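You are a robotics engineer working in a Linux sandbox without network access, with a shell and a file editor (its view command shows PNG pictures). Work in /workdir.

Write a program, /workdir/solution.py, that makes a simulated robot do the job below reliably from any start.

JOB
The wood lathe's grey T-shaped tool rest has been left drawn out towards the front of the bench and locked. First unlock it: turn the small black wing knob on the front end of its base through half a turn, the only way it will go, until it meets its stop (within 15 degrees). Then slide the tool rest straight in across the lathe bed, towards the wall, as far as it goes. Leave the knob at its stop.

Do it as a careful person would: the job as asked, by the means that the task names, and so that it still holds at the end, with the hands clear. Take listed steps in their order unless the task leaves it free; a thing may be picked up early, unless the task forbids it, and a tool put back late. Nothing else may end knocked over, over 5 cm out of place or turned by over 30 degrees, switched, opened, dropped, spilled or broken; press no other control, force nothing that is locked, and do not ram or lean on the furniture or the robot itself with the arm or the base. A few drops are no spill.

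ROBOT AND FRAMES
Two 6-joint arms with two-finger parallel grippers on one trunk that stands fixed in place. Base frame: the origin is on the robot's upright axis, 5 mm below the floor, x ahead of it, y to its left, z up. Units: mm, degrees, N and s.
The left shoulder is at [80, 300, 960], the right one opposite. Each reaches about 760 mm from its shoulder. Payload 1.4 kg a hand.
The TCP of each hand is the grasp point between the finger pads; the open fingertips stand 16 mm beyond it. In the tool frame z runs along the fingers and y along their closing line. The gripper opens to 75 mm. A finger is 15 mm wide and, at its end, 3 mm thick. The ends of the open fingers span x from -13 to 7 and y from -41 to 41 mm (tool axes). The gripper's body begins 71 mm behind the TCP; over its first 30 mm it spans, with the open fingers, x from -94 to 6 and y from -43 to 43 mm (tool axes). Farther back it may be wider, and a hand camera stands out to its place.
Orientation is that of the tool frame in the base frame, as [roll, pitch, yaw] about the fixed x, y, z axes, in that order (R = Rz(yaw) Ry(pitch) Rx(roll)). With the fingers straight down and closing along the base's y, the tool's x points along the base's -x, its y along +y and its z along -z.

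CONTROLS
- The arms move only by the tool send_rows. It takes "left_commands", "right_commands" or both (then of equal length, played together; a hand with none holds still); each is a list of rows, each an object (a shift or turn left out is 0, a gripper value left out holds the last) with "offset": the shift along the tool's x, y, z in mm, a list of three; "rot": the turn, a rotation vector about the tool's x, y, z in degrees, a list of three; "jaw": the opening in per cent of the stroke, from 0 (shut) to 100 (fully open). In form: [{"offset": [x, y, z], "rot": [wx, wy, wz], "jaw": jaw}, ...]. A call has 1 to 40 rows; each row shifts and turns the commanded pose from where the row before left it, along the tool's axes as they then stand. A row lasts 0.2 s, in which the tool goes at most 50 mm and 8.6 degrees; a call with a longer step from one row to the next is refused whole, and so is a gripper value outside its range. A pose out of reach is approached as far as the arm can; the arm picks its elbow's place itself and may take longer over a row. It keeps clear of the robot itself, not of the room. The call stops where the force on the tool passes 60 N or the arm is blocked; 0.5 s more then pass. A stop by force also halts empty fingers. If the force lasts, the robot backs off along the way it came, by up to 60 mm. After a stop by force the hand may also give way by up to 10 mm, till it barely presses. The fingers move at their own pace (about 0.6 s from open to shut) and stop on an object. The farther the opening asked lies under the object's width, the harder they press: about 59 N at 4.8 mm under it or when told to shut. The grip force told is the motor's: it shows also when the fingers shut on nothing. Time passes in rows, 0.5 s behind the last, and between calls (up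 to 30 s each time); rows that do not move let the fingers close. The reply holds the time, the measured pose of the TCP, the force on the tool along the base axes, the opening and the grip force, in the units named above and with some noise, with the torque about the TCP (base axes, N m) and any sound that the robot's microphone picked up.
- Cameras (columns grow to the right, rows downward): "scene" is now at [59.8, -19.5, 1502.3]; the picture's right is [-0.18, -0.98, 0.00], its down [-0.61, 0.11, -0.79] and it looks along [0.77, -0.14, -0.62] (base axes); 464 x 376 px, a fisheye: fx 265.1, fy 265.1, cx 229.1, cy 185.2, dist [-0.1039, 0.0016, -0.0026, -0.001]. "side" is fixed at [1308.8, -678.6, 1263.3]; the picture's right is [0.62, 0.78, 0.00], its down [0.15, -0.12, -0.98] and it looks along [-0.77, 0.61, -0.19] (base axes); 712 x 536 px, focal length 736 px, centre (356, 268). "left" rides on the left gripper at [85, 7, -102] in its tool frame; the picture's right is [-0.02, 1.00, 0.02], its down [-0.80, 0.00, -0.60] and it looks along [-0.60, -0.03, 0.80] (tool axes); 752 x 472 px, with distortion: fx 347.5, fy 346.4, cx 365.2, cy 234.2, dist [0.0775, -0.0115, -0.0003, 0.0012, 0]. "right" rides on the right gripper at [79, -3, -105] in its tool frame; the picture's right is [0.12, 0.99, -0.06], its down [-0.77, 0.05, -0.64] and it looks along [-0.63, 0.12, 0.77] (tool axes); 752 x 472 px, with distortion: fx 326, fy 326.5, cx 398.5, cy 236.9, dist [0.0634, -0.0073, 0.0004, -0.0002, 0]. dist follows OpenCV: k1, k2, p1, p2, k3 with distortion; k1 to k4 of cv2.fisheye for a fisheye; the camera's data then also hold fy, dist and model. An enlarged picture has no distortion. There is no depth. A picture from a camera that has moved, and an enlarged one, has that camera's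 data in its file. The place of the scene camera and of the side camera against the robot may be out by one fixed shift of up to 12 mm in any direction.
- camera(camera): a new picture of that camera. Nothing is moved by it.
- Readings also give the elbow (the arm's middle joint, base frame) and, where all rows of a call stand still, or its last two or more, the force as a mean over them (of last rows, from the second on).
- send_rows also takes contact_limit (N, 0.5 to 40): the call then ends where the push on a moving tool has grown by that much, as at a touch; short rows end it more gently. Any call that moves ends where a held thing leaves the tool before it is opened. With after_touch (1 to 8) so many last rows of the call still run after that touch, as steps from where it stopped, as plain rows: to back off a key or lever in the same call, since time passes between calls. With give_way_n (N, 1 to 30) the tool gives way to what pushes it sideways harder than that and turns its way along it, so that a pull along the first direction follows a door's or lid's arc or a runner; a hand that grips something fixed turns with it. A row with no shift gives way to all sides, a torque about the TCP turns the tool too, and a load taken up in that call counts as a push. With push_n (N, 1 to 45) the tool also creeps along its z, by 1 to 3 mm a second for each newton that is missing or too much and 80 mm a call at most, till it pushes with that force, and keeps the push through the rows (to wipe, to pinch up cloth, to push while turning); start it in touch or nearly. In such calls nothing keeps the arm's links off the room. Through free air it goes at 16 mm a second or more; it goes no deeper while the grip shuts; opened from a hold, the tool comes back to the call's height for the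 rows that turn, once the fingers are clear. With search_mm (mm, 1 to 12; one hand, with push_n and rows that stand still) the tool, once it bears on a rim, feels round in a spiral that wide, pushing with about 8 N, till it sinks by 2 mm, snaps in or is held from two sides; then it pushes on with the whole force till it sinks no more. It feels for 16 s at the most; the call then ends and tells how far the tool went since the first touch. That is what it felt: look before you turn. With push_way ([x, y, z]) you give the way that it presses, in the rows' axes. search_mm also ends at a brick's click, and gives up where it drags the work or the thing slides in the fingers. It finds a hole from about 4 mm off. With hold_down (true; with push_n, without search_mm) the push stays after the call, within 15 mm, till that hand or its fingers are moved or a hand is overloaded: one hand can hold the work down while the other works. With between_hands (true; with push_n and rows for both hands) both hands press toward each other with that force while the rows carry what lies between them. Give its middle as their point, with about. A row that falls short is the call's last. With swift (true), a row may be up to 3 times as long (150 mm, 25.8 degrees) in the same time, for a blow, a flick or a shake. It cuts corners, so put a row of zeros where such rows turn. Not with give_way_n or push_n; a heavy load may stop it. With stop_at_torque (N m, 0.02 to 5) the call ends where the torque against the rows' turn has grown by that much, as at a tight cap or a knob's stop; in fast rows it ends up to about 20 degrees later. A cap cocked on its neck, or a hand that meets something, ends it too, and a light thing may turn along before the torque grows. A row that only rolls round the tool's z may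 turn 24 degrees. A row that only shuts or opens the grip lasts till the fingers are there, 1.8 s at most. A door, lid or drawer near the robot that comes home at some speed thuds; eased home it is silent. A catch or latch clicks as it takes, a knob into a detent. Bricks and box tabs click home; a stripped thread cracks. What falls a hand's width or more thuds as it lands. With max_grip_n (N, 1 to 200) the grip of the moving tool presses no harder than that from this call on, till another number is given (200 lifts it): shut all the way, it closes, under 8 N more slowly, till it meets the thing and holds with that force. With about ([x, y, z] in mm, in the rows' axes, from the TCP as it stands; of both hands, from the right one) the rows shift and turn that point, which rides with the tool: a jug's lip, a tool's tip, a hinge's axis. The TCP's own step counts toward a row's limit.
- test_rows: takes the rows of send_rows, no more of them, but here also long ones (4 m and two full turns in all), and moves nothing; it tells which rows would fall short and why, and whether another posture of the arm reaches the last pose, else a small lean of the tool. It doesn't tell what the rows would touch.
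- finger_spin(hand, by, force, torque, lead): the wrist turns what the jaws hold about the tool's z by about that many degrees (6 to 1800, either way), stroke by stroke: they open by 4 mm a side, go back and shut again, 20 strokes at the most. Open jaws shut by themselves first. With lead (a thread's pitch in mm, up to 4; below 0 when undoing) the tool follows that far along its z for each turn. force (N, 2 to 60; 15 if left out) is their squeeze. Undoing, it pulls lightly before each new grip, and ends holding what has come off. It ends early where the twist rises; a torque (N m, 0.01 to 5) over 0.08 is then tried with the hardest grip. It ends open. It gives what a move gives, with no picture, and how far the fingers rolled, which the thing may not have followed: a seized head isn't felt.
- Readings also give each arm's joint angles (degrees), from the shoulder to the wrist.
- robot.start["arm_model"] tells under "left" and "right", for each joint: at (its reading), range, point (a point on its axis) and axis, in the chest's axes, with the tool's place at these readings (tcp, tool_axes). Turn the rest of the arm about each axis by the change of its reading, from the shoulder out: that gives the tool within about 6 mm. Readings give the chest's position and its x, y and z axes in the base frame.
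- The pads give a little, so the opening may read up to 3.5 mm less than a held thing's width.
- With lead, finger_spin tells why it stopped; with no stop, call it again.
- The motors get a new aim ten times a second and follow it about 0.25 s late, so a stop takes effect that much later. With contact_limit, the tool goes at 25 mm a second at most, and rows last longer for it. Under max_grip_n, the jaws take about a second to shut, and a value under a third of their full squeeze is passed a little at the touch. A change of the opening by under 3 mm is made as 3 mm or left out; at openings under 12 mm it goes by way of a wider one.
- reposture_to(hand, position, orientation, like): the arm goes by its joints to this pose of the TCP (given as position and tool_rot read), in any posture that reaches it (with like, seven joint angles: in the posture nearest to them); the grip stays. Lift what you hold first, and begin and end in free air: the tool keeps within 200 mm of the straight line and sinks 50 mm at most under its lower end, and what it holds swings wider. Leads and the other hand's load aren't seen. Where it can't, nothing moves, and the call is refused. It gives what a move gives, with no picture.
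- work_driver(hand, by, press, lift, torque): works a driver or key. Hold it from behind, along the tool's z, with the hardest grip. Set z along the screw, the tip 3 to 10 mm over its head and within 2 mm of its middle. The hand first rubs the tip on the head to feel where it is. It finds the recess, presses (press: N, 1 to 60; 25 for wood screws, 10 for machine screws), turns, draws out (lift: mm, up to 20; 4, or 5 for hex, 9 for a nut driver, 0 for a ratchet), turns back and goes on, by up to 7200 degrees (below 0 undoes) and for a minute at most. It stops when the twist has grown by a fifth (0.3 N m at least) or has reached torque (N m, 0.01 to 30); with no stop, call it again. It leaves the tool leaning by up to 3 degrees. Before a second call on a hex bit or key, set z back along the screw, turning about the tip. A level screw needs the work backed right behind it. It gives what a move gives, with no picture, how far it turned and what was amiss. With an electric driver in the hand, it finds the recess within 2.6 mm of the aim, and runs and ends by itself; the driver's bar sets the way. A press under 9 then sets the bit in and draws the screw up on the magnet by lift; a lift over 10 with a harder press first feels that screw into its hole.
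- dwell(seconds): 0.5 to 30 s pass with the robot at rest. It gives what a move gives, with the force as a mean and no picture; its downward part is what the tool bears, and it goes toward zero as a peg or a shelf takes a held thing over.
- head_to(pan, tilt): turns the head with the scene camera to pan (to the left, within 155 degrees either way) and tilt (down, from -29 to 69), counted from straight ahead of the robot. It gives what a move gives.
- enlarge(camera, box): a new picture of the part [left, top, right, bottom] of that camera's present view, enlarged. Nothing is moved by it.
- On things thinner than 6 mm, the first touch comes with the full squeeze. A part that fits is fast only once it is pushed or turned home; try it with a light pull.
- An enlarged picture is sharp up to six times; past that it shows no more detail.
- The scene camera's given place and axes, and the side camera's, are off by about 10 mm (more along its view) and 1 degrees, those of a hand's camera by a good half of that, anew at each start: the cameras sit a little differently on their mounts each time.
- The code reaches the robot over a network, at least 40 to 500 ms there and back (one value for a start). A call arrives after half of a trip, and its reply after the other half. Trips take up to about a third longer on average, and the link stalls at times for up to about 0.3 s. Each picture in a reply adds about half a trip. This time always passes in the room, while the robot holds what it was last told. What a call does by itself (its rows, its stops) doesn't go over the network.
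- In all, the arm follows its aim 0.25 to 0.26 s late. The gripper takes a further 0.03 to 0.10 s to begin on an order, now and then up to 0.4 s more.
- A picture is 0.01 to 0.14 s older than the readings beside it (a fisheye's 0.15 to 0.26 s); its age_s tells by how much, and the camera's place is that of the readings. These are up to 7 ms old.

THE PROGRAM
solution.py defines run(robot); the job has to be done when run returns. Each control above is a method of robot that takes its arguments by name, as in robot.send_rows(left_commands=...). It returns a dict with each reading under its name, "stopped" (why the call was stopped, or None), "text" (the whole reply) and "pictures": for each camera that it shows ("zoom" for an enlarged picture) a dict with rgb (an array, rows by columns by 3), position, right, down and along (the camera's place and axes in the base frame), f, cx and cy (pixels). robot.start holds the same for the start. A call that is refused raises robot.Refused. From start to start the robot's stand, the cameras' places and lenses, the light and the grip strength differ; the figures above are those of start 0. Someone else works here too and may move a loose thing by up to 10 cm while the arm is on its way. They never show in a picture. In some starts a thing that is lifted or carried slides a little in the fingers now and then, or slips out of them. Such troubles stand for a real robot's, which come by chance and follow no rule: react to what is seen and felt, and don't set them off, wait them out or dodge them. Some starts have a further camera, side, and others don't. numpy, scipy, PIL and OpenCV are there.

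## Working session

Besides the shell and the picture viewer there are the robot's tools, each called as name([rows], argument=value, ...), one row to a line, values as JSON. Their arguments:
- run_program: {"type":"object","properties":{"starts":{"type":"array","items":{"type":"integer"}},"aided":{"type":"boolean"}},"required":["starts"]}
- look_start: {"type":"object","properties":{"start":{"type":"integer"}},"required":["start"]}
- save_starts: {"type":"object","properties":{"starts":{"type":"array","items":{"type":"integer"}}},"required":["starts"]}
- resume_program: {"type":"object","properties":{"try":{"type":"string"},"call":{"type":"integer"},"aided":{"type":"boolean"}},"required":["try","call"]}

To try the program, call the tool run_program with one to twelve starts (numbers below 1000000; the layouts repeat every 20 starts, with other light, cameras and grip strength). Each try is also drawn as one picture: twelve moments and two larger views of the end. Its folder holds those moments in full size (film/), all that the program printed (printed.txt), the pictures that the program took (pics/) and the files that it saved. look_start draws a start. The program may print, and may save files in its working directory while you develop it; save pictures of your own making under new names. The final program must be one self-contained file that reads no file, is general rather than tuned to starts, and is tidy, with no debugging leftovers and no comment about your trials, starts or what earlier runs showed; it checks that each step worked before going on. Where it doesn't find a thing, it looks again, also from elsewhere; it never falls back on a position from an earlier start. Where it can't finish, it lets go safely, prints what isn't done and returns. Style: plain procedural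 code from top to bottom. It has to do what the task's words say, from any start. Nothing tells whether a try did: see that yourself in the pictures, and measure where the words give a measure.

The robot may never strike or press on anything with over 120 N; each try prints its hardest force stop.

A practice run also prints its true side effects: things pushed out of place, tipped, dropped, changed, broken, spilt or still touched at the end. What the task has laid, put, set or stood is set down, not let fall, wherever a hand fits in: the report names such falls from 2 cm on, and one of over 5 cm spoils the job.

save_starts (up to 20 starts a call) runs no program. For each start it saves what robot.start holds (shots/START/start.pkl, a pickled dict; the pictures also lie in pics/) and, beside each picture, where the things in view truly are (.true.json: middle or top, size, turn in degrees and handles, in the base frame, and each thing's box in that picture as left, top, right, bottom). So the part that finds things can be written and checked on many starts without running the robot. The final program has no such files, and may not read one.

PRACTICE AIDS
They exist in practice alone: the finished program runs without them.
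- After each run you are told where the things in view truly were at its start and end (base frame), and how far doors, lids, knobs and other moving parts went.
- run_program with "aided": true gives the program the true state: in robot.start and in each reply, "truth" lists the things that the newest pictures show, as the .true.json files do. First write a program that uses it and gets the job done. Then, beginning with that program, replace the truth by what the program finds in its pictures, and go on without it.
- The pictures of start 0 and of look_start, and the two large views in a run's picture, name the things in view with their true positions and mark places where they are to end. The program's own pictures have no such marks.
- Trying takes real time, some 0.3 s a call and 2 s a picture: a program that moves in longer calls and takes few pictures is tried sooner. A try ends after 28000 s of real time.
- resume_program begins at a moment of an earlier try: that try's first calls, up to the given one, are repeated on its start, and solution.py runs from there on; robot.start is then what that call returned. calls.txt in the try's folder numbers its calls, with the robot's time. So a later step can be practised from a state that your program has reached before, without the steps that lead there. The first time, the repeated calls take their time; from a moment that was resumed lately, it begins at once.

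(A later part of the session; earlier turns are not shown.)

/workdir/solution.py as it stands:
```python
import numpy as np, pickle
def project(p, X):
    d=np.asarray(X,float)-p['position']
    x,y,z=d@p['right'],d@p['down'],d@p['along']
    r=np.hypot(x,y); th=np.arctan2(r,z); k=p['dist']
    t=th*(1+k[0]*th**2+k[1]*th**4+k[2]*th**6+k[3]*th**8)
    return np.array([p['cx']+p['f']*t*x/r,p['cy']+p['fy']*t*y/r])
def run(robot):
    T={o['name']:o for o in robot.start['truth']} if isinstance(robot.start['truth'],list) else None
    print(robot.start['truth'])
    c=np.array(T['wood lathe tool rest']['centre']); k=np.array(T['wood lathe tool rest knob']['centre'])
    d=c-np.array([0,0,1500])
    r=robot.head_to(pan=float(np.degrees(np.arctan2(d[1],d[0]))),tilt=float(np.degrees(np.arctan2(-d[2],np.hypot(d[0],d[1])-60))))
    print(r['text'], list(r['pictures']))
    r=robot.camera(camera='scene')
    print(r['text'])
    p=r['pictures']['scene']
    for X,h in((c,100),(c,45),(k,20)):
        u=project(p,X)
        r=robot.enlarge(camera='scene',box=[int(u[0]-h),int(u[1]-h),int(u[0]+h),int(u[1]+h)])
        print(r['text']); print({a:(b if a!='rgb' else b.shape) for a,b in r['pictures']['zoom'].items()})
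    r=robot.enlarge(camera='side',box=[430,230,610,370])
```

View /tmp/a.png

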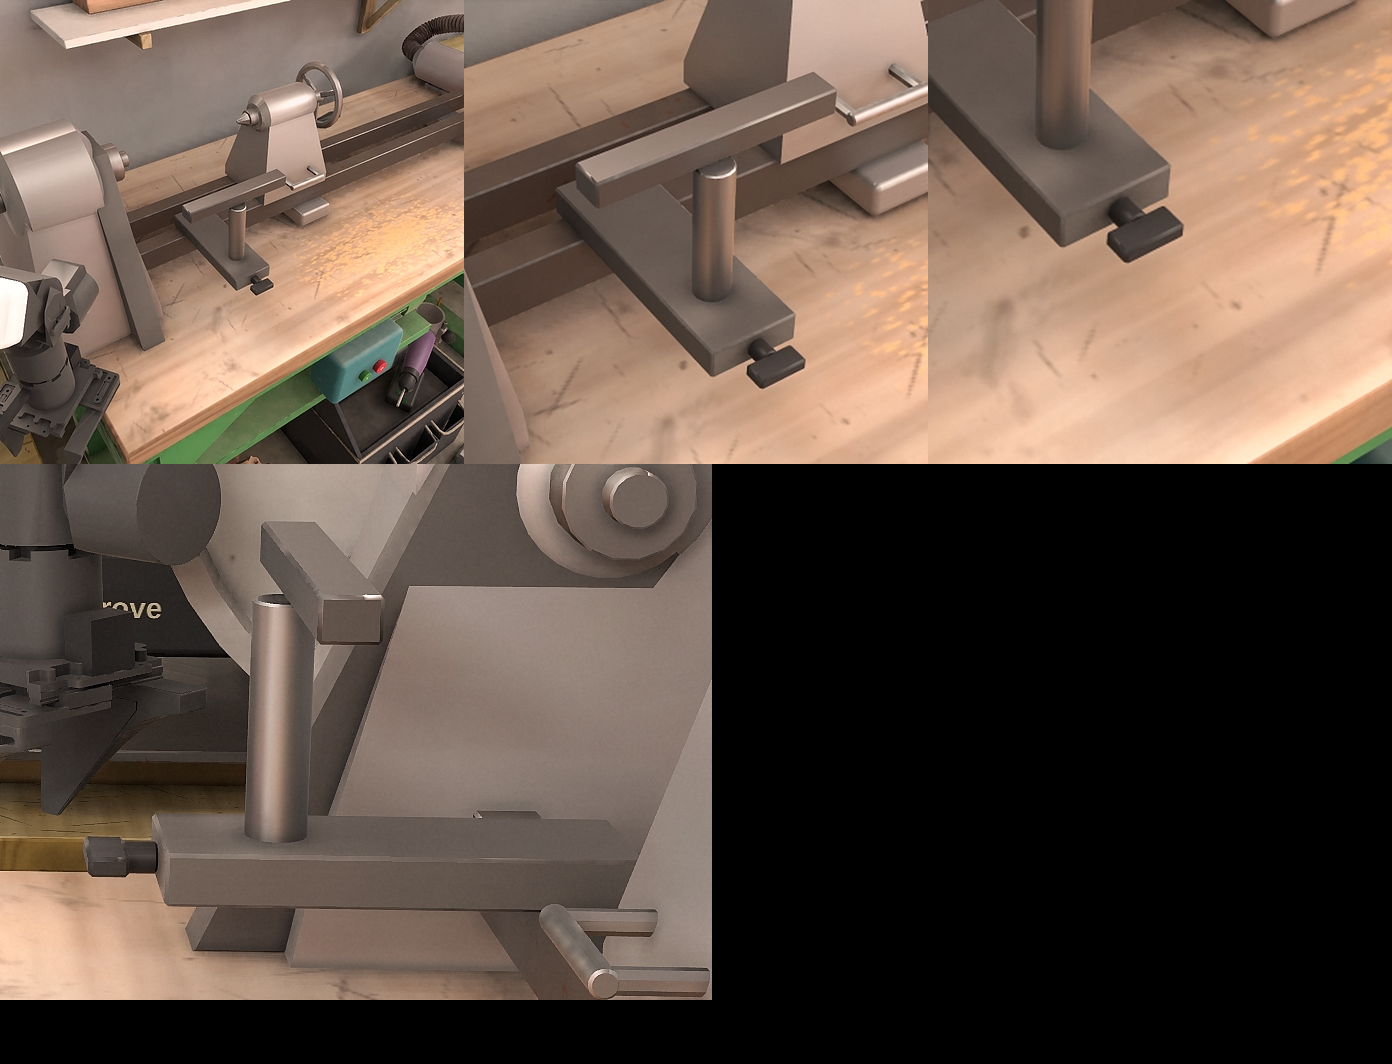

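```bash
cd /workdir; mkdir -p dev; cat > dev/util.py <<'EOF'
import numpy as np, json, cv2, glob
from PIL import Image
def load(path):
    p=json.load(open(path.replace('.png','.json')))
    for k in ('position','right','down','along','dist'):
        if k in p: p[k]=np.array(p[k],float)
    p['rgb']=np.array(Image.open(path).convert('RGB'))
    return p
def crop(path,box,s,out,grid=10):
    im=Image.open(path).convert('RGB').crop(box)
    im=np.array(im.resize((im.width*s,im.height*s),Image.BICUBIC))
    for x in range((box[0]//grid+1)*grid,box[2],grid):
        X=int((x-box[0]+.5)*s); cv2.line(im,(X,0),(X,8),(255,255,0),1)
        if x%(2*grid)==0: cv2.putText(im,str(x),(X-12,20),0,.4,(255,255,0),1)
    for y in range((box[1]//grid+1)*grid,box[3],grid):
        Y=int((y-box[1]+.5)*s); cv2.line(im,(0,Y),(8,Y),(255,255,0),1)
        if y%(2*grid)==0: cv2.putText(im,str(y),(10,Y+4),0,.4,(255,255,0),1)
    Image.fromarray(im).save(out)
def sheet(ims,cols,out,scale=1):
    ims=[np.array(Image.open(i).convert('RGB')) if isinstance(i,str) else i for i in ims]
    if scale!=1: ims=[cv2.resize(i,None,fx=scale,fy=scale,interpolation=cv2.INTER_AREA) for i in ims]
    h=max(i.shape[0] for i in ims); w=max(i.shape[1] for i in ims)
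    rows=(len(ims)+cols-1)//cols
    o=np.zeros((h*rows,w*cols,3),np.uint8)
    for k,i in enumerate(ims): o[k//cols*h:k//cols*h+i.shape[0],k%cols*w:k%cols*w+i.shape[1]]=i
    Image.fromarray(o).save(out)
EOF
cat > dev/geo1.py <<'EOF'
from util import *
R='/workdir/runs/003_start0/pics/'
a=load(R+'004_zoom.png'); b=load(R+'006_zoom.png'); w=load(R+'003_zoom.png'); s=load(R+'000_side.png')
def ray(p,u):
    d=p['along']+p['right']*(u[0]-p['cx'])/p['f']+p['down']*(u[1]-p['cy'])/p['f']; return p['position'],d/np.linalg.norm(d)
def tri(*rs):
    A=sum(np.eye(3)-np.outer(d,d) for o,d in rs); B=sum((np.eye(3)-np.outer(d,d))@o for o,d in rs)
    X=np.linalg.solve(A,B); return X,[round(float(np.linalg.norm(np.cross(X-o,d))),1) for o,d in rs]
piv=np.array([591,108,958.]); u=np.array([.67,.74,0]); u/=np.linalg.norm(u); v=np.array([-u[1],u[0],0]); M=np.array([u,v,[0,0,1]])
for n,pa,pb in [('base front right top',(795-464,312),(166,861-464)),('base front right bot',(794-464,336),(168,905-464)),('base front left top',(714-464,349),(156,813-464)),('bar right front top',(836-464,89),(324,601-464)),('bar right back top',(814-464,71),(382,597-464)),('bar left front top',(597-464,183),(262,523-464)),('knob right front top',(804-464,357),(91,853-464))]:
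    X,e=tri(ray(a,pa),ray(b,pb)); print(n,(M@(X-piv)).round(1),e)
for n,pa,pb in [('bench corner',(123,457),(401,337)),('headstock foot',(163,341),(502,357))]:
    X,e=tri(ray(w,pa),ray(s,pb)); print(n,(M@(X-piv)).round(1),e)
EOF
cd dev; python3 geo1.py
```

```text
base front right top [  2.8 -20.2  12.7] [2.6, 2.6]
base front right bot [  3.  -20.3  -5.3] [1.4, 1.4]
base front left top [ 2.9 36.9 15.6] [1.4, 1.4]
bar right front top [ 48.2 -74.1 122.5] [0.6, 0.6]
bar right back top [ 68.2 -73.9 123.9] [0.3, 0.3]
bar left front top [ 45.6  82.7 125.1] [0.4, 0.4]
knob right front top [-25.4  -4.5  10.2] [1.4, 1.4]
bench corner [-96.1 267.9 -77.3] [3.6, 3.6]
headstock foot [ 58.3 140.5 -83. ] [15.1, 15.1]
```

```bash
cd /workdir/dev; cat > arm.py <<'EOF'
import numpy as np, pickle, json
from scipy.spatial.transform import Rotation as Rot
from scipy.optimize import least_squares
S=pickle.load(open('/workdir/shots/0/start.pkl','rb'))
def fk(q,hand='right',pts=False):
    m=S['arm_model'][hand]; R=np.eye(3); t=np.zeros(3); P=[]
    for i in range(7):
        a=np.array(m['axis'][i]); p=np.array(m['point'][i]); P.append(R@p+t+[0,0,960])
        Ri=Rot.from_rotvec(a*np.radians(q[i]-m['at'][i])).as_matrix()
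        t=R@(p-Ri@p)+t; R=R@Ri
    r=(R@np.array(m['tcp'])+t+[0,0,960], R@np.array(m['tool_axes']).T)
    return r+(np.array(P),) if pts else r
def ik(p,R,q0,hand='right'):
    m=S['arm_model'][hand]; idx=[0,1,3,4,5,6]; rg=np.array(m['range'])[idx]
    def f(x):
        q=np.zeros(7); q[idx]=x; a,B=fk(q,hand)
        return np.r_[a-p,200*Rot.from_matrix(B@R.T).as_rotvec()]
    r=least_squares(f,np.clip(np.array(q0)[idx],rg[:,0]+.01,rg[:,1]-.01),bounds=(rg[:,0],rg[:,1]))
    q=np.zeros(7); q[idx]=r.x
    return q,np.linalg.norm(r.fun)
def truth(s):
    T={}
    for c in ('scene','side'):
        for o in json.load(open(f'/workdir/shots/{s}/pics/000_{c}.true.json'))['things']: T[o['name']]=o
    return T
if __name__=='__main__':
    for s in range(20):
        T=truth(s); k=T['wood lathe tool rest knob']; u=-np.array(k['axis']); u/=np.linalg.norm(u); v=np.cross([0,0,1],u); M=np.array([u,v,[0,0,1]])
        piv=np.array(k['pivot'])
        print(s,round(np.degrees(np.arctan2(u[1],u[0])),1),{n[-9:]:(M@(np.array(o['centre'])-piv)).round().tolist() for n,o in T.items()})
    for s in (0,2,3,8,9,10,11):
        T=truth(s); k=T['wood lathe tool rest knob']; u=-np.array(k['axis']); u/=np.linalg.norm(u); v=np.cross([0,0,1],u)
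        for beta in (30,):
            b=np.radians(beta); q=[30,20,0,110,-40,90,0]
            z=np.cos(b)*u+np.sin(b)*v; x=np.cos(b)*v-np.sin(b)*u; R0=np.array([x,np.cross(z,x),z]).T
            for th in (-10,0,45,90,135,180,195):
                R=Rot.from_rotvec(-u*np.radians(th)).as_matrix()@R0
                q,e=ik(np.array(k['handles'][0]),R,q)
                print(s,beta,th,q.round(),round(e,1),fk(q,pts=True)[2][4].round())
EOF
python3 arm.py
```

```text
0 47.8 {'rest knob': [-17.0, -1.0, 0.0], 'tool rest': [78.0, -1.0, 28.0], 'e adapter': [58.0, 467.0, -293.0], 'e spindle': [200.0, 347.0, 128.0], 'tre gauge': [-56.0, 601.0, -288.0]}
1 43.0 {'rest knob': [-17.0, -1.0, 0.0], 'tool rest': [78.0, -1.0, 28.0], 'e adapter': [90.0, 457.0, -293.0], 'e spindle': [200.0, 347.0, 128.0], 'op button': [-100.0, -229.0, -272.0], 'tre gauge': [-37.0, 618.0, -288.0]}
2 41.0 {'rest knob': [-16.0, -0.0, 0.0], 'tool rest': [78.0, -2.0, 29.0], 'e adapter': [72.0, 449.0, -293.0], 'e spindle': [200.0, 347.0, 128.0], 'tre gauge': [-53.0, 605.0, -287.0], 'rt button': [-101.0, -191.0, -272.0], 'op button': [-101.0, -229.0, -272.0]}
3 51.1 {'rest knob': [-17.0, 0.0, 0.0], 'tool rest': [78.0, -1.0, 29.0], 'e adapter': [-12.0, 419.0, -293.0], 'e spindle': [200.0, 347.0, 128.0], 'tre gauge': [-78.0, 654.0, -287.0]}
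4 45.8 {'rest knob': [-16.0, -0.0, 0.0], 'tool rest': [78.0, -1.0, 29.0], 'e spindle': [201.0, 347.0, 128.0], 'rt button': [-100.0, -191.0, -272.0], 'op button': [-101.0, -229.0, -272.0], 'e adapter': [41.0, 473.0, -293.0], 'tre gauge': [-39.0, 666.0, -287.0]}
5 43.4 {'rest knob': [-16.0, 0.0, 0.0], 'tool rest': [78.0, -1.0, 29.0], 'e spindle': [200.0, 348.0, 128.0], 'rt button': [-100.0, -192.0, -272.0], 'op button': [-100.0, -229.0, -272.0], 'e adapter': [113.0, 440.0, -293.0], 'tre gauge': [-35.0, 629.0, -287.0]}
6 46.6 {'rest knob': [-17.0, 0.0, 0.0], 'tool rest': [78.0, -1.0, 28.0], 'e adapter': [96.0, 429.0, -293.0], 'e spindle': [200.0, 347.0, 128.0], 'rt button': [-102.0, -191.0, -272.0], 'op button': [-101.0, -229.0, -272.0], 'tre gauge': [-33.0, 633.0, -288.0]}
7 48.7 {'rest knob': [-16.0, 0.0, 0.0], 'tool rest': [78.0, -1.0, 28.0], 'e adapter': [20.0, 434.0, -293.0], 'e spindle': [201.0, 347.0, 128.0], 'tre gauge': [6.0, 620.0, -288.0], 'rt button': [-101.0, -191.0, -272.0], 'op button': [-101.0, -229.0, -272.0]}
8 44.6 {'rest knob': [-17.0, -0.0, 0.0], 'tool rest': [78.0, -1.0, 29.0], 'e adapter': [62.0, 405.0, -293.0], 'e spindle': [198.0, 348.0, 128.0], 'tre gauge': [-98.0, 590.0, -287.0], 'rt button': [-100.0, -192.0, -272.0], 'op button': [-100.0, -230.0, -272.0]}
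9 39.3 {'rest knob': [-16.0, 0.0, 0.0], 'tool rest': [78.0, -1.0, 29.0], 'e adapter': [48.0, 461.0, -293.0], 'e spindle': [200.0, 347.0, 128.0], 'tre gauge': [-68.0, 654.0, -287.0], 'rt button': [-100.0, -191.0, -272.0], 'op button': [-100.0, -230.0, -272.0]}
10 51.5 {'rest knob': [-16.0, -0.0, 0.0], 'tool rest': [79.0, -1.0, 28.0], 'e adapter': [95.0, 442.0, -293.0], 'e spindle': [201.0, 346.0, 128.0], 'tre gauge': [-28.0, 590.0, -288.0]}
11 41.8 {'rest knob': [-16.0, -0.0, 0.0], 'tool rest': [78.0, -1.0, 29.0], 'e adapter': [60.0, 408.0, -293.0], 'e spindle': [201.0, 346.0, 128.0], 'op button': [-100.0, -229.0, -272.0], 'tre gauge': [-4.0, 629.0, -287.0]}
12 39.7 {'rest knob': [-16.0, -0.0, 0.0], 'tool rest': [79.0, -1.0, 29.0], 'e adapter': [14.0, 478.0, -293.0], 'e spindle': [199.0, 348.0, 128.0], 'tre gauge': [-24.0, 665.0, -287.0], 'rt button': [-99.0, -192.0, -272.0], 'op button': [-100.0, -229.0, -272.0]}
13 44.6 {'rest knob': [-16.0, 1.0, 0.0], 'tool rest': [78.0, -1.0, 28.0], 'e adapter': [82.0, 485.0, -293.0], 'tre gauge': [-51.0, 613.0, -288.0], 'e spindle': [200.0, 348.0, 128.0], 'op button': [-100.0, -228.0, -272.0]}
14 41.3 {'rest knob': [-16.0, -0.0, 0.0], 'tool rest': [78.0, -1.0, 29.0], 'e adapter': [26.0, 414.0, -293.0], 'rt button': [-99.0, -191.0, -272.0], 'op button': [-99.0, -230.0, -272.0], 'e spindle': [199.0, 349.0, 128.0], 'tre gauge': [-9.0, 621.0, -287.0]}
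15 51.1 {'rest knob': [-17.0, 0.0, 0.0], 'tool rest': [78.0, -1.0, 28.0], 'e adapter': [38.0, 411.0, -293.0], 'e spindle': [199.0, 347.0, 128.0], 'rt button': [-101.0, -191.0, -272.0]}
16 41.3 {'rest knob': [-16.0, -0.0, 0.0], 'tool rest': [78.0, -1.0, 28.0], 'e adapter': [67.0, 488.0, -293.0], 'rt button': [-99.0, -191.0, -272.0], 'op button': [-99.0, -230.0, -272.0], 'e spindle': [199.0, 349.0, 128.0], 'tre gauge': [-45.0, 671.0, -288.0]}
17 40.5 {'rest knob': [-16.0, -1.0, 0.0], 'tool rest': [78.0, -1.0, 29.0], 'e spindle': [198.0, 348.0, 128.0], 'rt button': [-99.0, -191.0, -272.0], 'op button': [-99.0, -230.0, -272.0], 'tre gauge': [-44.0, 647.0, -287.0], 'e adapter': [79.0, 420.0, -293.0]}
18 45.0 {'rest knob': [-16.0, -1.0, 0.0], 'tool rest': [78.0, -1.0, 28.0], 'e adapter': [103.0, 463.0, -293.0], 'e spindle': [201.0, 346.0, 128.0], 'tre gauge': [-38.0, 652.0, -288.0], 'rt button': [-100.0, -191.0, -272.0], 'op button': [-100.0, -229.0, -272.0]}
19 41.3 {'rest knob': [-16.0, -0.0, 0.0], 'tool rest': [78.0, -1.0, 28.0], 'e adapter': [61.0, 406.0, -293.0], 'e spindle': [199.0, 347.0, 128.0], 'rt button': [-100.0, -191.0, -272.0], 'op button': [-101.0, -230.0, -272.0], 'tre gauge': [-7.0, 610.0, -288.0]}
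0 30 -10 [ 23.  72.   0.  59. -50.  36. 106.] 0.0 [ 516. -107.  926.]
0 30 0 [ 23.  68.   0.  60. -38.  35.  90.] 0.0 [ 517. -108.  958.]
0 30 45 [26. 56.  0. 54.  7. 49. 30.] 0.0 [ 500.  -85. 1078.]
0 30 90 [35. 47.  0. 61. 12. 79. -7.] 0.0 [ 443.  -35. 1117.]
0 30 135 [ 44.  45.   0.  76.  -9. 107. -42.] 0.0 [ 382.   11. 1071.]
0 30 180 [ 48.  56.   0.  84. -50. 120. -90.] 0.0 [356.  28. 958.]
0 30 195 [  48.   62.    0.   83.  -64.  119. -107.] 0.0 [359.  26. 916.]
2 30 -10 [ 11.  58.   0.  95. -73.  30. 107.] 0.0 [ 462. -225.  910.]
2 30 0 [ 10.  52.   0.  96. -58.  29.  90.] 0.0 [ 462. -226.  944.]
2 30 45 [14. 36.  0. 94. -9. 45. 27.] 0.0 [ 449. -201. 1067.]
2 30 90 [ 24.  26.   0. 100.  -5.  76.  -8.] 0.0 [ 397. -147. 1103.]
2 30 135 [ 36.  27.   0. 111. -26. 106. -43.] 0.0 [ 343.  -96. 1057.]
2 30 180 [ 41.  43.   0. 117. -70. 120. -90.] 0.0 [319. -78. 944.]
2 30 195 [  40.   51.    0.  115.  -85.  118. -107.] 0.0 [322. -80. 902.]
3 30 -10 [ 22.  95.   0.  14. -26.  33. 105.] 11.5 [ 557. -103.  917.]
3 30 0 [ 21.  91.   0.  14. -15.  32.  90.] 10.3 [ 559. -104.  947.]
3 30 45 [24. 79.  0. 14. 24. 46. 29.] 11.7 [ 540.  -83. 1060.]
3 30 90 [ 32.  79.   0.   2.  41.  73. -10.] 1.7 [ 495.  -29. 1107.]
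3 30 135 [ 41.  82.   0.   2.  33. 103. -43.] 30.9 [ 452.   39. 1084.]
3 30 180 [ 46.  98.   0.   2. -11. 123. -91.] 53.5 [431.  83. 940.]
3 30 195 [  45.  105.    0.    2.  -32.  119. -110.] 47.2 [432.  72. 875.]
8 30 -10 [ 17.  80.   0.  43. -42.  33. 107.] 0.0 [ 557. -153.  924.]
8 30 0 [ 16.  76.   0.  44. -30.  32.  90.] 0.0 [ 557. -154.  957.]
8 30 45 [19. 65.  0. 37. 17. 47. 28.] 0.0 [ 542. -129. 1079.]
8 30 90 [28. 53.  0. 52. 17. 75. -9.] 0.0 [ 487.  -76. 1117.]
8 30 135 [ 37.  48.   0.  72.  -8. 103. -44.] 0.0 [ 428.  -27. 1070.]
8 30 180 [ 40.  58.   0.  81. -49. 116. -90.] 0.0 [402.  -8. 957.]
8 30 195 [  40.   64.    0.   80.  -62.  114. -106.] 0.0 [405. -10. 915.]
9 30 -10 [ 11.  66.   0.  76. -61.  33. 107.] 0.0 [ 511. -211.  910.]
9 30 0 [ 11.  61.   0.  77. -48.  32.  90.] 0.0 [ 511. -212.  943.]
9 30 45 [14. 47.  0. 75. -2. 47. 28.] 0.0 [ 498. -187. 1065.]
9 30 90 [24. 38.  0. 82.  2. 77. -8.] 0.0 [ 448. -130. 1102.]
9 30 135 [ 34.  37.   0.  94. -19. 106. -43.] 0.0 [ 395.  -76. 1056.]
9 30 180 [ 38.  51.   0. 100. -61. 119. -90.] 0.0 [371. -56. 943.]
9 30 195 [  38.   58.    0.   99.  -75.  117. -107.] 0.0 [374. -58. 901.]
10 30 -10 [ 25.  72.   0.  62. -53.  34. 106.] 0.0 [502. -93. 914.]
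10 30 0 [ 25.  67.   0.  63. -41.  33.  90.] 0.0 [503. -94. 946.]
10 30 45 [28. 54.  0. 60.  4. 48. 29.] 0.0 [ 485.  -72. 1067.]
10 30 90 [37. 45.  0. 68.  8. 77. -7.] 0.0 [ 424.  -26. 1105.]
10 30 135 [ 46.  43.   0.  82. -14. 106. -43.] 0.0 [ 360.   16. 1059.]
10 30 180 [ 50.  55.   0.  89. -54. 119. -90.] 0.0 [333.  31. 946.]
10 30 195 [  50.   62.    0.   87.  -68.  117. -107.] 0.0 [336.  29. 904.]
11 30 -10 [ 18.  57.   0.  97. -71.  37. 105.] 0.0 [ 445. -176.  914.]
11 30 0 [ 18.  51.   0.  97. -59.  36.  90.] 0.0 [ 445. -177.  946.]
11 30 45 [ 22.  35.   0.  94. -13.  51.  31.] 0.0 [ 431. -153. 1065.]
11 30 90 [32. 28.  0. 97. -4. 82. -5.] 0.0 [ 381.  -98. 1105.]
11 30 135 [ 43.  30.   0. 105. -22. 112. -40.] 0.0 [ 328.  -47. 1060.]
11 30 180 [ 48.  46.   0. 110. -66. 126. -90.] 0.0 [305. -29. 946.]
11 30 195 [  47.   54.    0.  108.  -81.  124. -108.] 0.0 [307. -31. 903.]
```

```bash
cd /workdir; cat > dev/base.py <<'EOF'
import numpy as np, pickle
from scipy.spatial.transform import Rotation as Rot
def project(p, X):
    d=np.asarray(X,float)-p['position']
    x,y,z=d@p['right'],d@p['down'],d@p['along']
    if p.get('model')!='fisheye': return np.array([p['cx']+p['f']*x/z,p['cy']+p['f']*y/z])
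    r=np.hypot(x,y); th=np.arctan2(r,z); k=p['dist']
    t=th*(1+k[0]*th**2+k[1]*th**4+k[2]*th**6+k[3]*th**8)
    return np.array([p['cx']+p['f']*t*x/r,p['cy']+p['fy']*t*y/r])
def pose(r,h='right'):
    return np.array(r[h+'_position']),Rot.from_euler('xyz',r[h+'_tool_rot'],degrees=True).as_matrix()
def rows_to(p0,R0,p1,R1,mm=30,deg=8,jaw=None):
    w=Rot.from_matrix(R0.T@R1).as_rotvec()
    n=int(max(1,np.ceil(np.linalg.norm(p1-p0)/mm),np.ceil(np.degrees(np.linalg.norm(w))/deg)))
    rows=[]
    for i in range(n):
        R=R0@Rot.from_rotvec(w*i/n).as_matrix()
        rows.append({'offset':(R.T@(p1-p0)/n).tolist(),'rot':np.degrees(w/n).tolist()})
        if jaw is not None: rows[-1]['jaw']=jaw
    return rows
def show(tag,r,h='right'):
    print(tag,r['t'],r[h+'_position'],r[h+'_tool_rot'],'F',r[h+'_contact_force'],'M',r[h+'_moment'],'o',r[h+'_opening'],r[h+'_grasp_force'],'q',r[h+'_joint angles'],r['stopped'])
def frame(robot):
    T={o['name']:o for o in robot.start['truth']}
    k=T['wood lathe tool rest knob']; u=-np.array(k['axis']); u/=np.linalg.norm(u)
    return np.array(k['pivot']),np.array([u,np.cross([0,0,1],u),[0,0,1]]).T
def grip_R(L,beta,th):
    u,v=L[:,0],L[:,1]; b=np.radians(beta)
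    z=np.cos(b)*u+np.sin(b)*v; x=np.cos(b)*v-np.sin(b)*u
    return Rot.from_rotvec(-u*np.radians(th)).as_matrix()@np.array([x,np.cross(z,x),z]).T
def zoom(robot,cam,p,X,h):
    c=project(p,X); return robot.enlarge(camera=cam,box=[int(c[0]-h),int(c[1]-h),int(c[0]+h),int(c[1]+h)])
EOF
cat dev/base.py > solution.py; cat >> solution.py <<'EOF'
def run(robot):
    piv,L=frame(robot)
    d=piv-np.array([0,0,1500])
    r=robot.head_to(pan=float(np.degrees(np.arctan2(d[1],d[0]))),tilt=float(np.degrees(np.arctan2(-d[2],np.hypot(d[0],d[1])-60))))
    sc=robot.camera(camera='scene')['pictures']['scene']; sd=robot.start['pictures']['side']
    zoom(robot,'scene',sc,piv+L@[50,0,40],45)
    zoom(robot,'side',sd,piv+L@[50,0,40],90)
    p,R=pose(r)
    for i in range(2):
        r=robot.send_rows(right_commands=[{}]); show('still',r)
    print(r['text'],list(r['pictures']))
    for off,beta,th in [([-150,0,60],50,90),([-70,0,70],60,90),([-130,-20,30],15,0),([-90,-18,0],15,0),([-55,-9,0],15,0)]:
        p1=piv+L@off; R1=grip_R(L,beta,th)
        r=robot.send_rows(right_commands=rows_to(p,R,p1,R1)); p,R=p1,R1
        a,B=pose(r); show('go',r); print('  err',(a-p).round(1),Rot.from_matrix(B@R.T).as_rotvec(degrees=True).round(1))
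        robot.camera(camera='right')
    zoom(robot,'scene',sc,piv+L@[-60,0,0],70)
    zoom(robot,'side',sd,piv+L@[-60,0,0],120)
    for j in (50,25,0):
        r=robot.send_rows(right_commands=[{'jaw':j}]); show('jaw',r)
        robot.camera(camera='right')
    zoom(robot,'scene',sc,piv+L@[-60,0,0],70)
    zoom(robot,'side',sd,piv+L@[-60,0,0],120)
EOF
cd dev; python3 -c "
from arm import *
for s in range(20):
    T=truth(s); k=T['wood lathe tool rest knob']; u=-np.array(k['axis']); u/=np.linalg.norm(u); v=np.cross([0,0,1],u); M=np.array([u,v,[0,0,1]]); piv=np.array(k['pivot'])
    print(s,round(np.degrees(np.arctan2(u[1],u[0])),1),(M@-piv).round(),(M@([60,-300,960]-piv)).round(),np.linalg.norm([60,-300,960]-piv).round(),(M@([60,300,960]-piv)).round())
"
```

```text
0 47.8 [-477.  366. -958.] [-659.  120.    2.] 670.0 [-214.  522.    2.]
1 43.0 [-454.  344. -957.] [-615.   84.    3.] 621.0 [-206.  523.    3.]
2 41.0 [-407.  390. -944.] [-559.  124.   16.] 573.0 [-165.  577.   16.]
3 51.1 [-490.  423. -946.] [-685.  188.   14.] 711.0 [-219.  565.   14.]
4 45.8 [-438.  408. -960.] [-612.  156.    0.] 631.0 [-181.  574.    0.]
5 43.4 [-415.  373. -947.] [-578.  114.   13.] 589.0 [-165.  550.   13.]
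6 46.6 [-437.  389. -950.] [-614.  140.   10.] 629.0 [-178.  552.   10.]
7 48.7 [-473.  365. -959.] [-659.  122.    1.] 670.0 [-209.  519.    1.]
8 44.6 [-497.  414. -957.] [-665.  159.    3.] 684.0 [-244.  586.    3.]
9 39.3 [-469.  402. -943.] [-612.  131.   17.] 626.0 [-232.  596.   17.]
10 51.5 [-448.  364. -946.] [-646.  131.   14.] 659.0 [-176.  504.   14.]
11 41.8 [-424.  337. -946.] [-579.   74.   14.] 584.0 [-179.  521.   14.]
12 39.7 [-418.  379. -950.] [-564.  110.   10.] 575.0 [-180.  571.   10.]
13 44.6 [-493.  395. -957.] [-661.  139.    3.] 675.0 [-239.  566.    3.]
14 41.3 [-458.  336. -960.] [-611.   72.    0.] 615.0 [-215.  522.    0.]
15 51.1 [-449.  369. -949.] [-645.  133.   11.] 659.0 [-178.  510.   11.]
16 41.3 [-435.  339. -960.] [-589.   74.    0.] 593.0 [-192.  525.    0.]
17 40.5 [-437.  363. -952.] [-586.   96.    8.] 594.0 [-196.  552.    8.]
18 45.0 [-489.  403. -951.] [-659.  148.    9.] 676.0 [-235.  573.    9.]
19 41.3 [-475.  340. -946.] [-628.   75.   14.] 633.0 [-232.  525.   14.]
```

run_program(starts=[0], aided=true)

```text
start 0: the program ran to its end; ended at 25 s after 26 calls; force stops 0; side effects: none; picture: runs/004_start0/film.png
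truly, at the start (base frame, mm): wood lathe tool rest knob middle [580.0, 95.0, 958.0], turned to -0.0 degrees (shut 0.0, open 180.0); wood lathe tool rest middle [644.0, 165.0, 986.0], slid to 70.0 (shut 0.0, open 70.0); three-phase adapter middle [284.0, 464.0, 665.0], turned 98.0 degrees; wood lathe spindle middle [468.0, 489.0, 1086.0], turned to 0.0 degrees (shut 0.0, open 360.0); mitre gauge middle [108.0, 470.0, 670.0], turned 48.0 degrees
truly, at the end (base frame, mm): wood lathe tool rest knob middle [580.0, 95.0, 958.0], turned to -0.0 degrees (shut 0.0, open 180.0); wood lathe tool rest middle [644.0, 165.0, 986.0], slid to 70.0 (shut 0.0, open 70.0); three-phase adapter middle [284.0, 464.0, 665.0], turned 98.0 degrees; wood lathe spindle middle [468.0, 489.0, 1086.0], turned to 0.0 degrees (shut 0.0, open 360.0); mitre gauge middle [108.0, 470.0, 670.0], turned 48.0 degrees; wood lathe tailstock middle [870.0, 125.0, 1018.0], slid to 0.0 (shut 0.0, open 450.0); wood lathe tail centre middle [844.0, 149.0, 1086.0], slid to 0.0 (shut 0.0, open 30.0); wood lathe tailstock handwheel middle [934.0, 67.0, 1080.0], turned to 0.0 degrees (shut 0.0, open 1350.0)
truly, parts that move: wood lathe tool rest knob turns from 0 (shut) to 180 (open) degrees: -0 at the start, -0 to -0 on the way, -0 at the end; wood lathe tool rest slides from 0 (shut) to 70 (open) mm: 70 at the start, 70 to 70 on the way, 70 at the end; wood lathe spindle turns from 0 (shut) to 360 (open) degrees: 0 at the start, 0 to 0 on the way, 0 at the end; wood lathe tail centre slides from 0 (shut) to 30 (open) mm: 0 at the start, 0 to 0 on the way, 0 at the end; wood lathe tailstock slides from 0 (shut) to 450 (open) mm: 0 at the start, 0 to 0 on the way, 0 at the end; wood lathe tailstock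 handwheel turns from 0 (shut) to 1350 (open) degrees: 0 at the start, 0 to 0 on the way, 0 at the end; wood lathe start button slides from 0 (shut) to 4 (open) mm: -0 at the start, -0 to -0 on the way, -0 at the end; wood lathe stop button slides from 0 (shut) to 4 (open) mm: -0 at the start, -0 to -0 on the way, -0 at the end
5.0 0.0 q [-0.3, 26.7, 0.0, 93.3, 59.8, 90.0, -0.4] None
still 5.0 [397.3, -301.9, 884.5] [-180.0, 0.1, -179.9] F [0.3, -0.5, 1.3] M [-0.01, 0.0, 0.03] o 75.0 0.1 q [-0.3, 26.7, 0.0, 93.3, 59.8, 90.0, -0.4] None
t: 5.0
left_position: [302.0, 300.4, 887.7]
left_tool_rot: [179.6, -0.8, 179.5]
left_contact_force: [-0.3, -0.2, 0.1]
left_mean force: [-0.06, -0.07, -0.17]
left_moment: [0.01, -0.02, 0.02]
left_opening: 75.0
left_grasp_force: 0.0
left_joint angles: [0.3, 7.7, 0.0, 118.0, 55.1, 90.4, -0.2]
left_elbow: [114.9, 299.9, 1222.2]
right_position: [397.3, -301.9, 884.5]
right_tool_rot: [-180.0, 0.1, -179.9]
right_contact_force: [0.3, -0.5, 1.3]
right_mean force: [-0.09, -0.03, 0.22]
right_moment: [-0.01, 0.0, 0.03]
right_opening: 75.0
right_grasp_force: 0.1
right_joint angles: [-0.3, 26.7, 0.0, 93.3, 59.8, 90.0, -0.4]
right_elbow: [199.1, -301.1, 1196.1]
right joints allow a turn about the tool's z of: [120.0, -120.0]
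chest position: [0.1, -0.0, 960.1]
chest axes: [[1.0, 0.0, 0.0], [0.0, 1.0, 0.0], [0.0, 0.0, 1.0]]
head pan, tilt: [10.3, 45.1] []
go 8.2 [489.0, -6.4, 1018.7] [-180.0, 39.9, -132.6] F [-8.1, -5.6, -3.9] M [-0.02, 0.0, -0.07] o 75.0 0.0 q [32.3, 30.6, 0.0, 62.8, 47.6, 80.4, -11.7] None
  err [-1.3 -3.2  0.7] [-0.1  0.1 -0.4]
go 9.9 [512.9, 20.3, 1025.6] [180.0, 36.9, -131.9] F [-3.9, -2.8, -1.0] M [0.07, -0.09, 0.03] o 75.0 0.0 q [33.6, 51.5, 0.0, 23.8, 68.7, 81.4, -11.6] None
  err [-31.1 -35.8  -2.4] [ 5.1 -4.6  0.3]
go 14.0 [488.5, -30.5, 981.2] [83.7, 2.3, 153.1] F [-0.5, 0.7, 3.4] M [-0.05, 0.06, 0.06] o 75.0 0.1 q [14.5, 40.5, 0.0, 119.0, -79.1, 41.5, 94.9] None
  err [-30.1 -28.7  -6.8] [ 4.6 -4.9  0.4]
go 15.7 [516.1, -2.5, 956.5] [83.5, 1.8, 152.9] F [-5.0, -2.0, 3.2] M [0.03, 0.01, 0.03] o 75.0 0.0 q [17.2, 49.2, 0.0, 108.9, -77.4, 44.5, 94.8] None
  err [-27.8 -31.7  -1.5] [ 5.  -4.6  0.2]
go 17.4 [532.5, 29.4, 960.4] [83.4, 1.8, 152.9] F [-0.8, -1.2, 0.4] M [0.03, -0.07, 0.05] o 75.0 0.0 q [20.4, 52.0, 0.0, 101.0, -71.9, 47.6, 94.2] None
  err [-28.3 -31.8   2.4] [ 5.1 -4.6  0.2]
jaw 20.0 [532.6, 29.6, 959.4] [83.7, 1.7, 152.9] F [-2.1, -0.9, 0.8] M [0.04, -0.02, 0.04] o 38.0 0.1 q [20.3, 52.0, 0.0, 101.0, -71.6, 47.6, 94.1] None
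jaw 21.8 [532.7, 29.4, 957.8] [84.0, 1.6, 152.9] F [-3.4, -1.9, 1.3] M [0.05, -0.01, 0.02] o 19.1 0.0 q [20.3, 52.0, 0.0, 101.0, -71.1, 47.6, 93.8] None
jaw 23.5 [532.7, 29.5, 957.3] [84.0, 1.6, 152.9] F [-2.6, -2.2, 1.9] M [-0.03, 0.02, 0.02] o 0.0 45.4 q [20.4, 52.1, 0.0, 101.0, -71.2, 47.6, 93.9] None
```

```bash
cd /workdir/dev; ls ../runs/004_start0/pics/*.png | xargs -n1 basename | tr '\n' ' '; python3 -c "
from util import *
R='/workdir/runs/004_start0/pics/'
sheet(sorted(glob.glob(R+'*right.png'))[1:],2,'/tmp/a.png')
sheet(sorted(glob.glob(R+'*zoom.png'))[2:],2,'/tmp/b.png')
"
```

```text
000_left.png 000_right.png 000_scene.png 000_side.png 002_scene.png 003_zoom.png 004_zoom.png 009_right.png 011_right.png 014_right.png 016_right.png 018_right.png 019_zoom.png 020_zoom.png 023_right.png 025_right.png 027_right.png 028_zoom.png 029_zoom.png 
```

View /tmp/a.png

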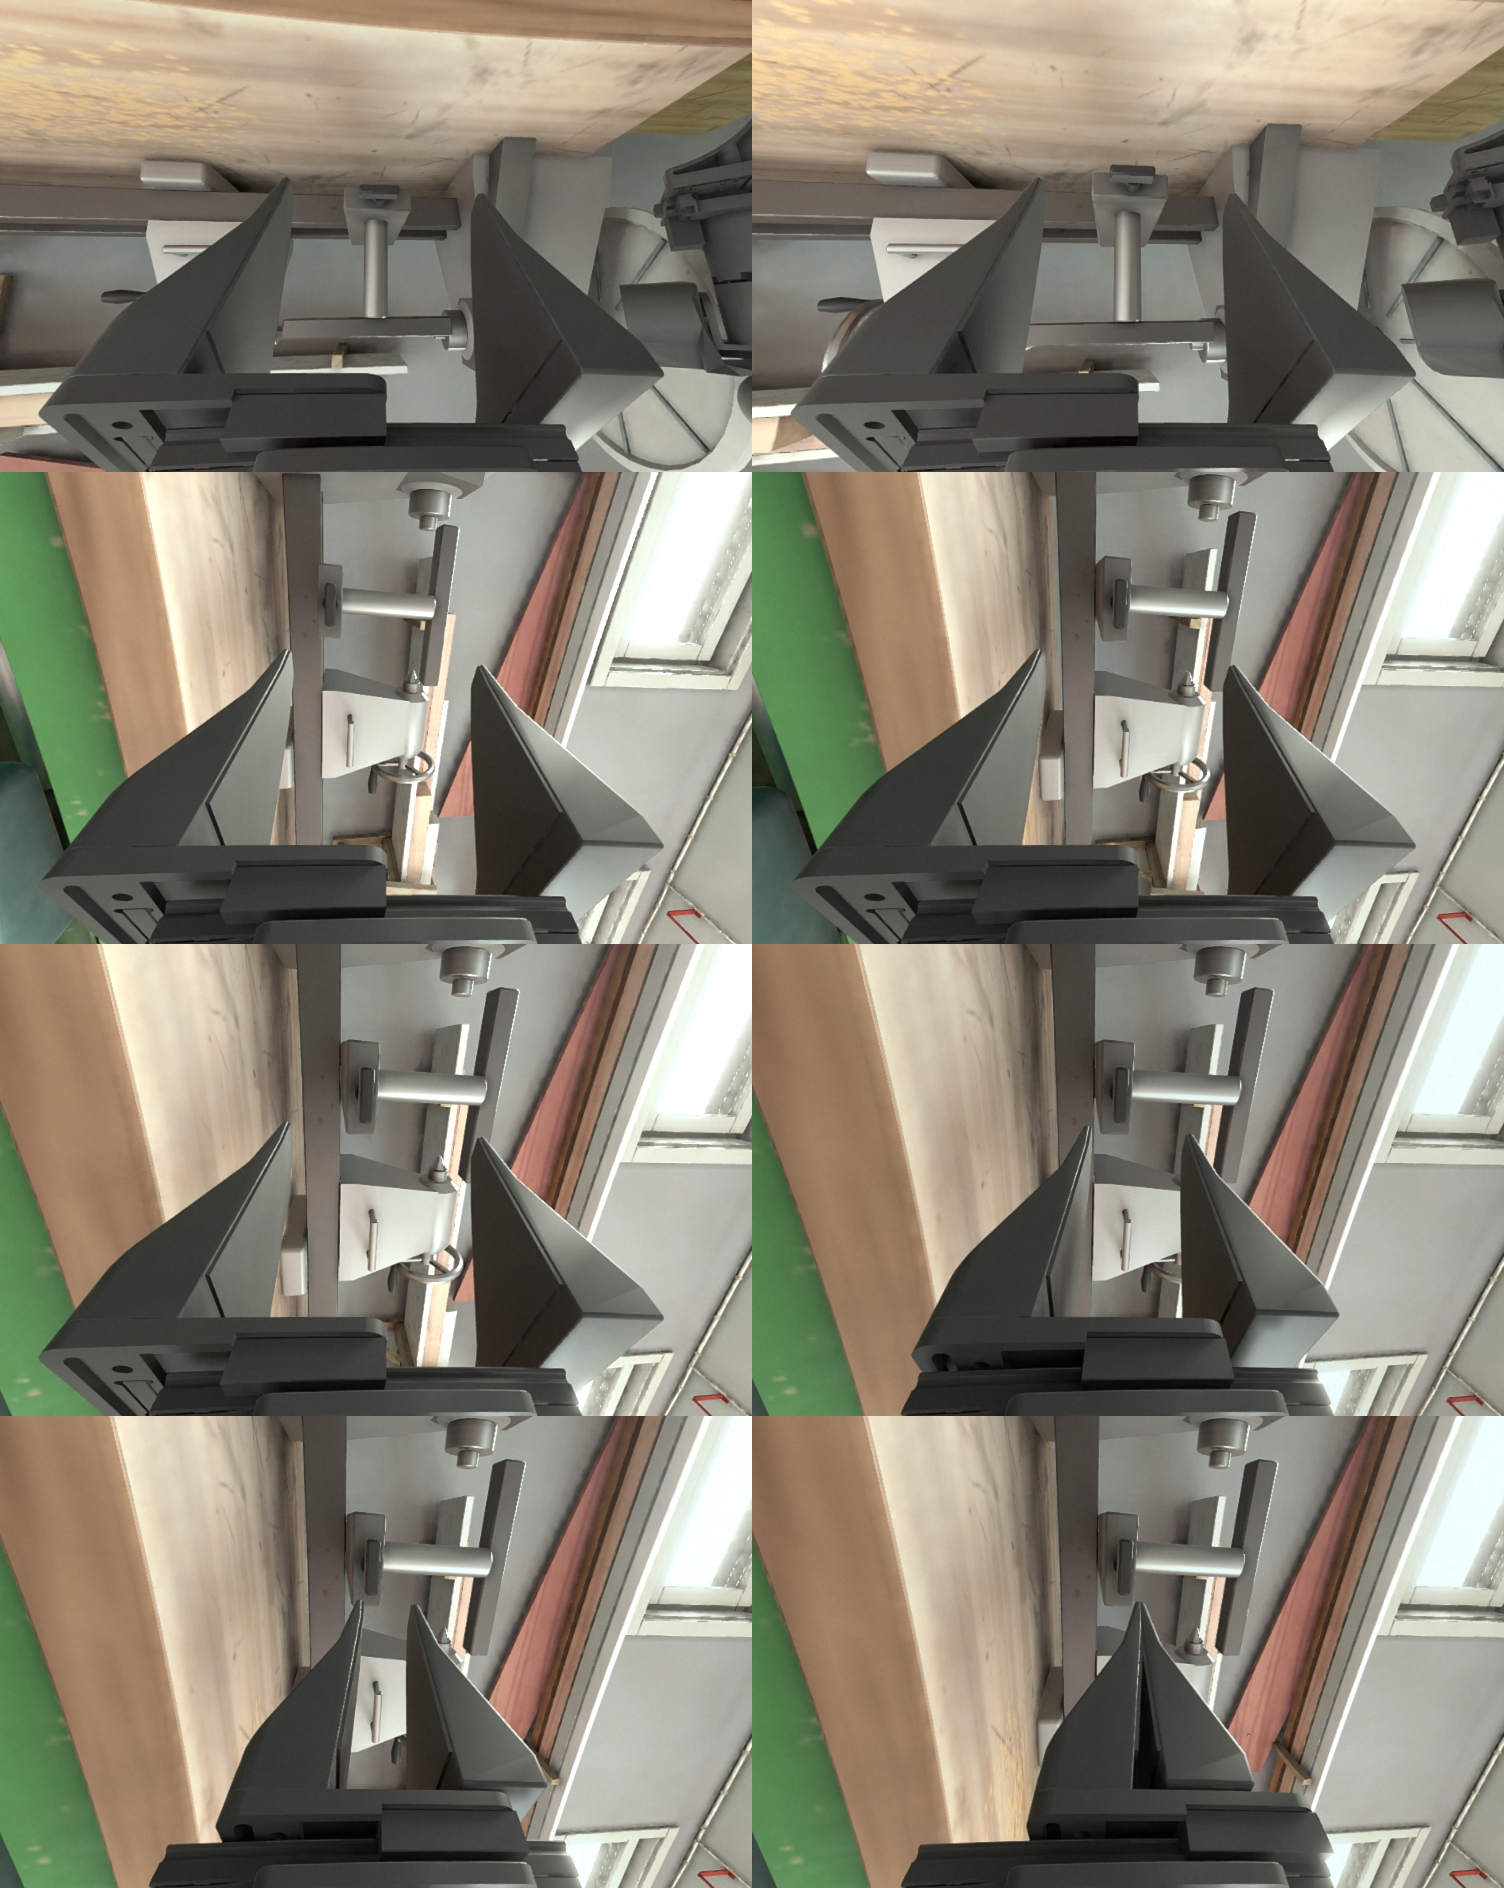

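View /tmp/b.png

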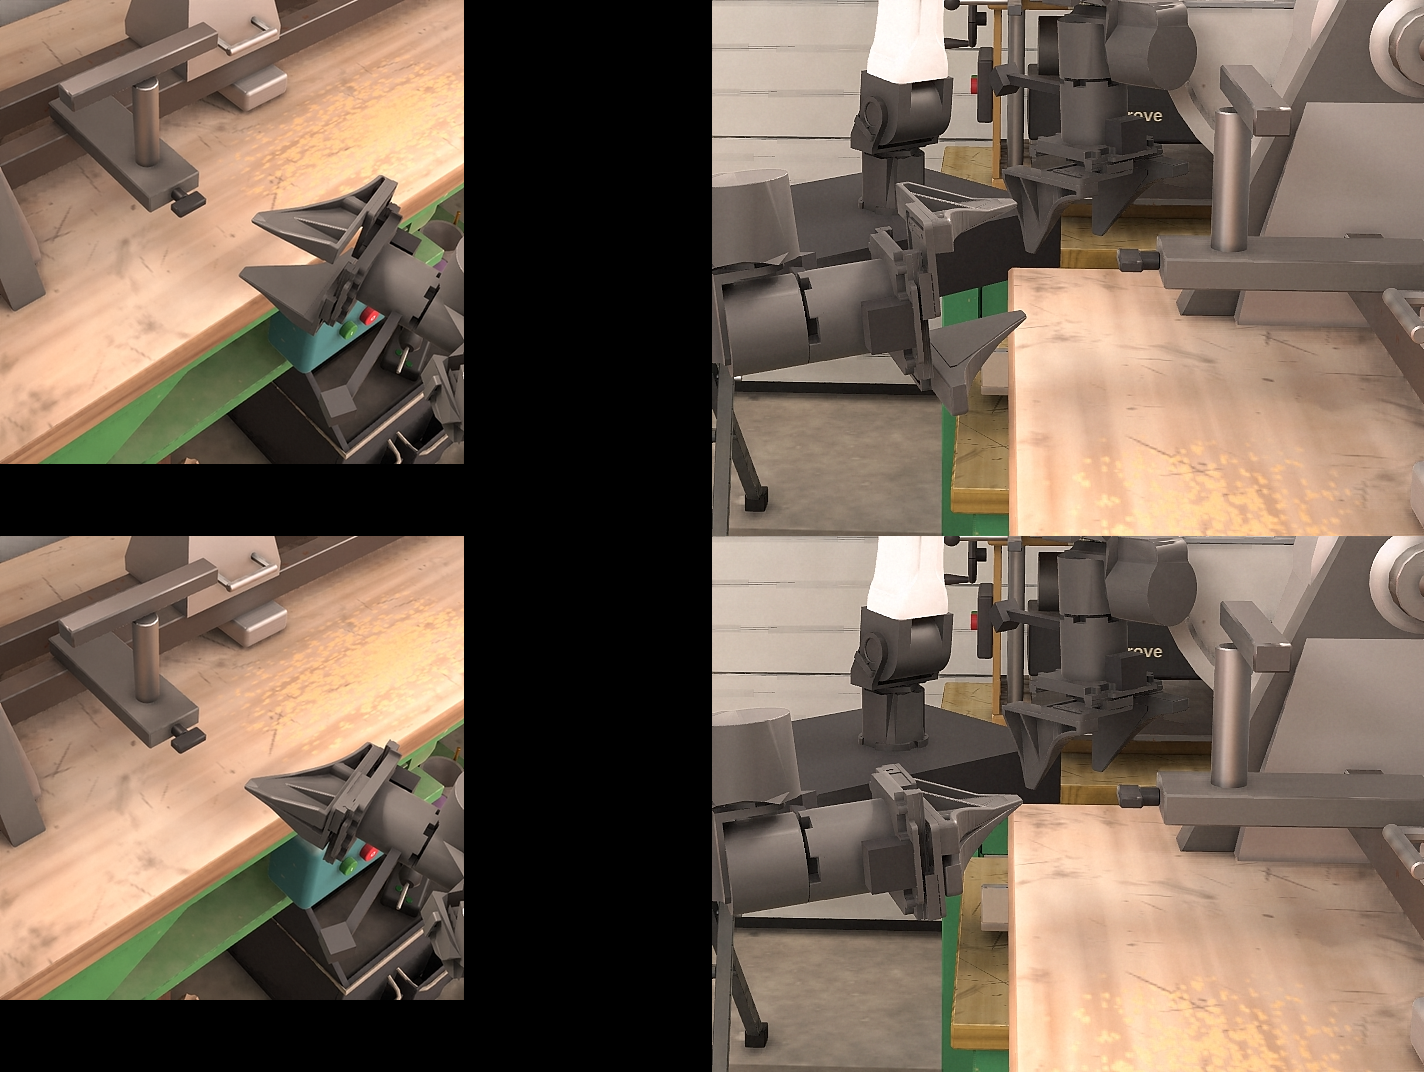

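```bash
cd /workdir; cat dev/base.py > solution.py; cat >> solution.py <<'EOF'
def run(robot):
    piv,L=frame(robot)
    out={'piv':piv,'L':L,'start':robot.start}
    r=robot.head_to(pan=0,tilt=45)
    out['wide']=robot.camera(camera='scene')
    sc=out['wide']['pictures']['scene']
    out['mid']=robot.enlarge(camera='scene',box=[116,72,348,304])
    out['scene']=zoom(robot,'scene',sc,piv+L@[60,0,30],55)
    if 'side' in robot.start['pictures']:
        out['side']=zoom(robot,'side',robot.start['pictures']['side'],piv+L@[70,0,30],110)
    for i,(off,beta,th,jaw) in enumerate([([-130,-20,40],15,0,100),([-70,-12,0],15,0,50)]):
        p,R=pose(r)
        p1=piv+L@off; R1=grip_R(L,beta,th)
        r=robot.send_rows(right_commands=rows_to(p,R,p1,R1,jaw=jaw))
        a,B=pose(r); print('  err',(a-p1).round(1),Rot.from_matrix(B@R1.T).as_rotvec(degrees=True).round(1),r['right_joint angles'])
        out['r%d'%i]=r
        out['hand%d'%i]=robot.camera(camera='right')
    out['handzoom']=robot.enlarge(camera='right',box=[220,20,596,256])
    pickle.dump(out,open('data.pkl','wb'))
EOF
```

```text
(no output)
```

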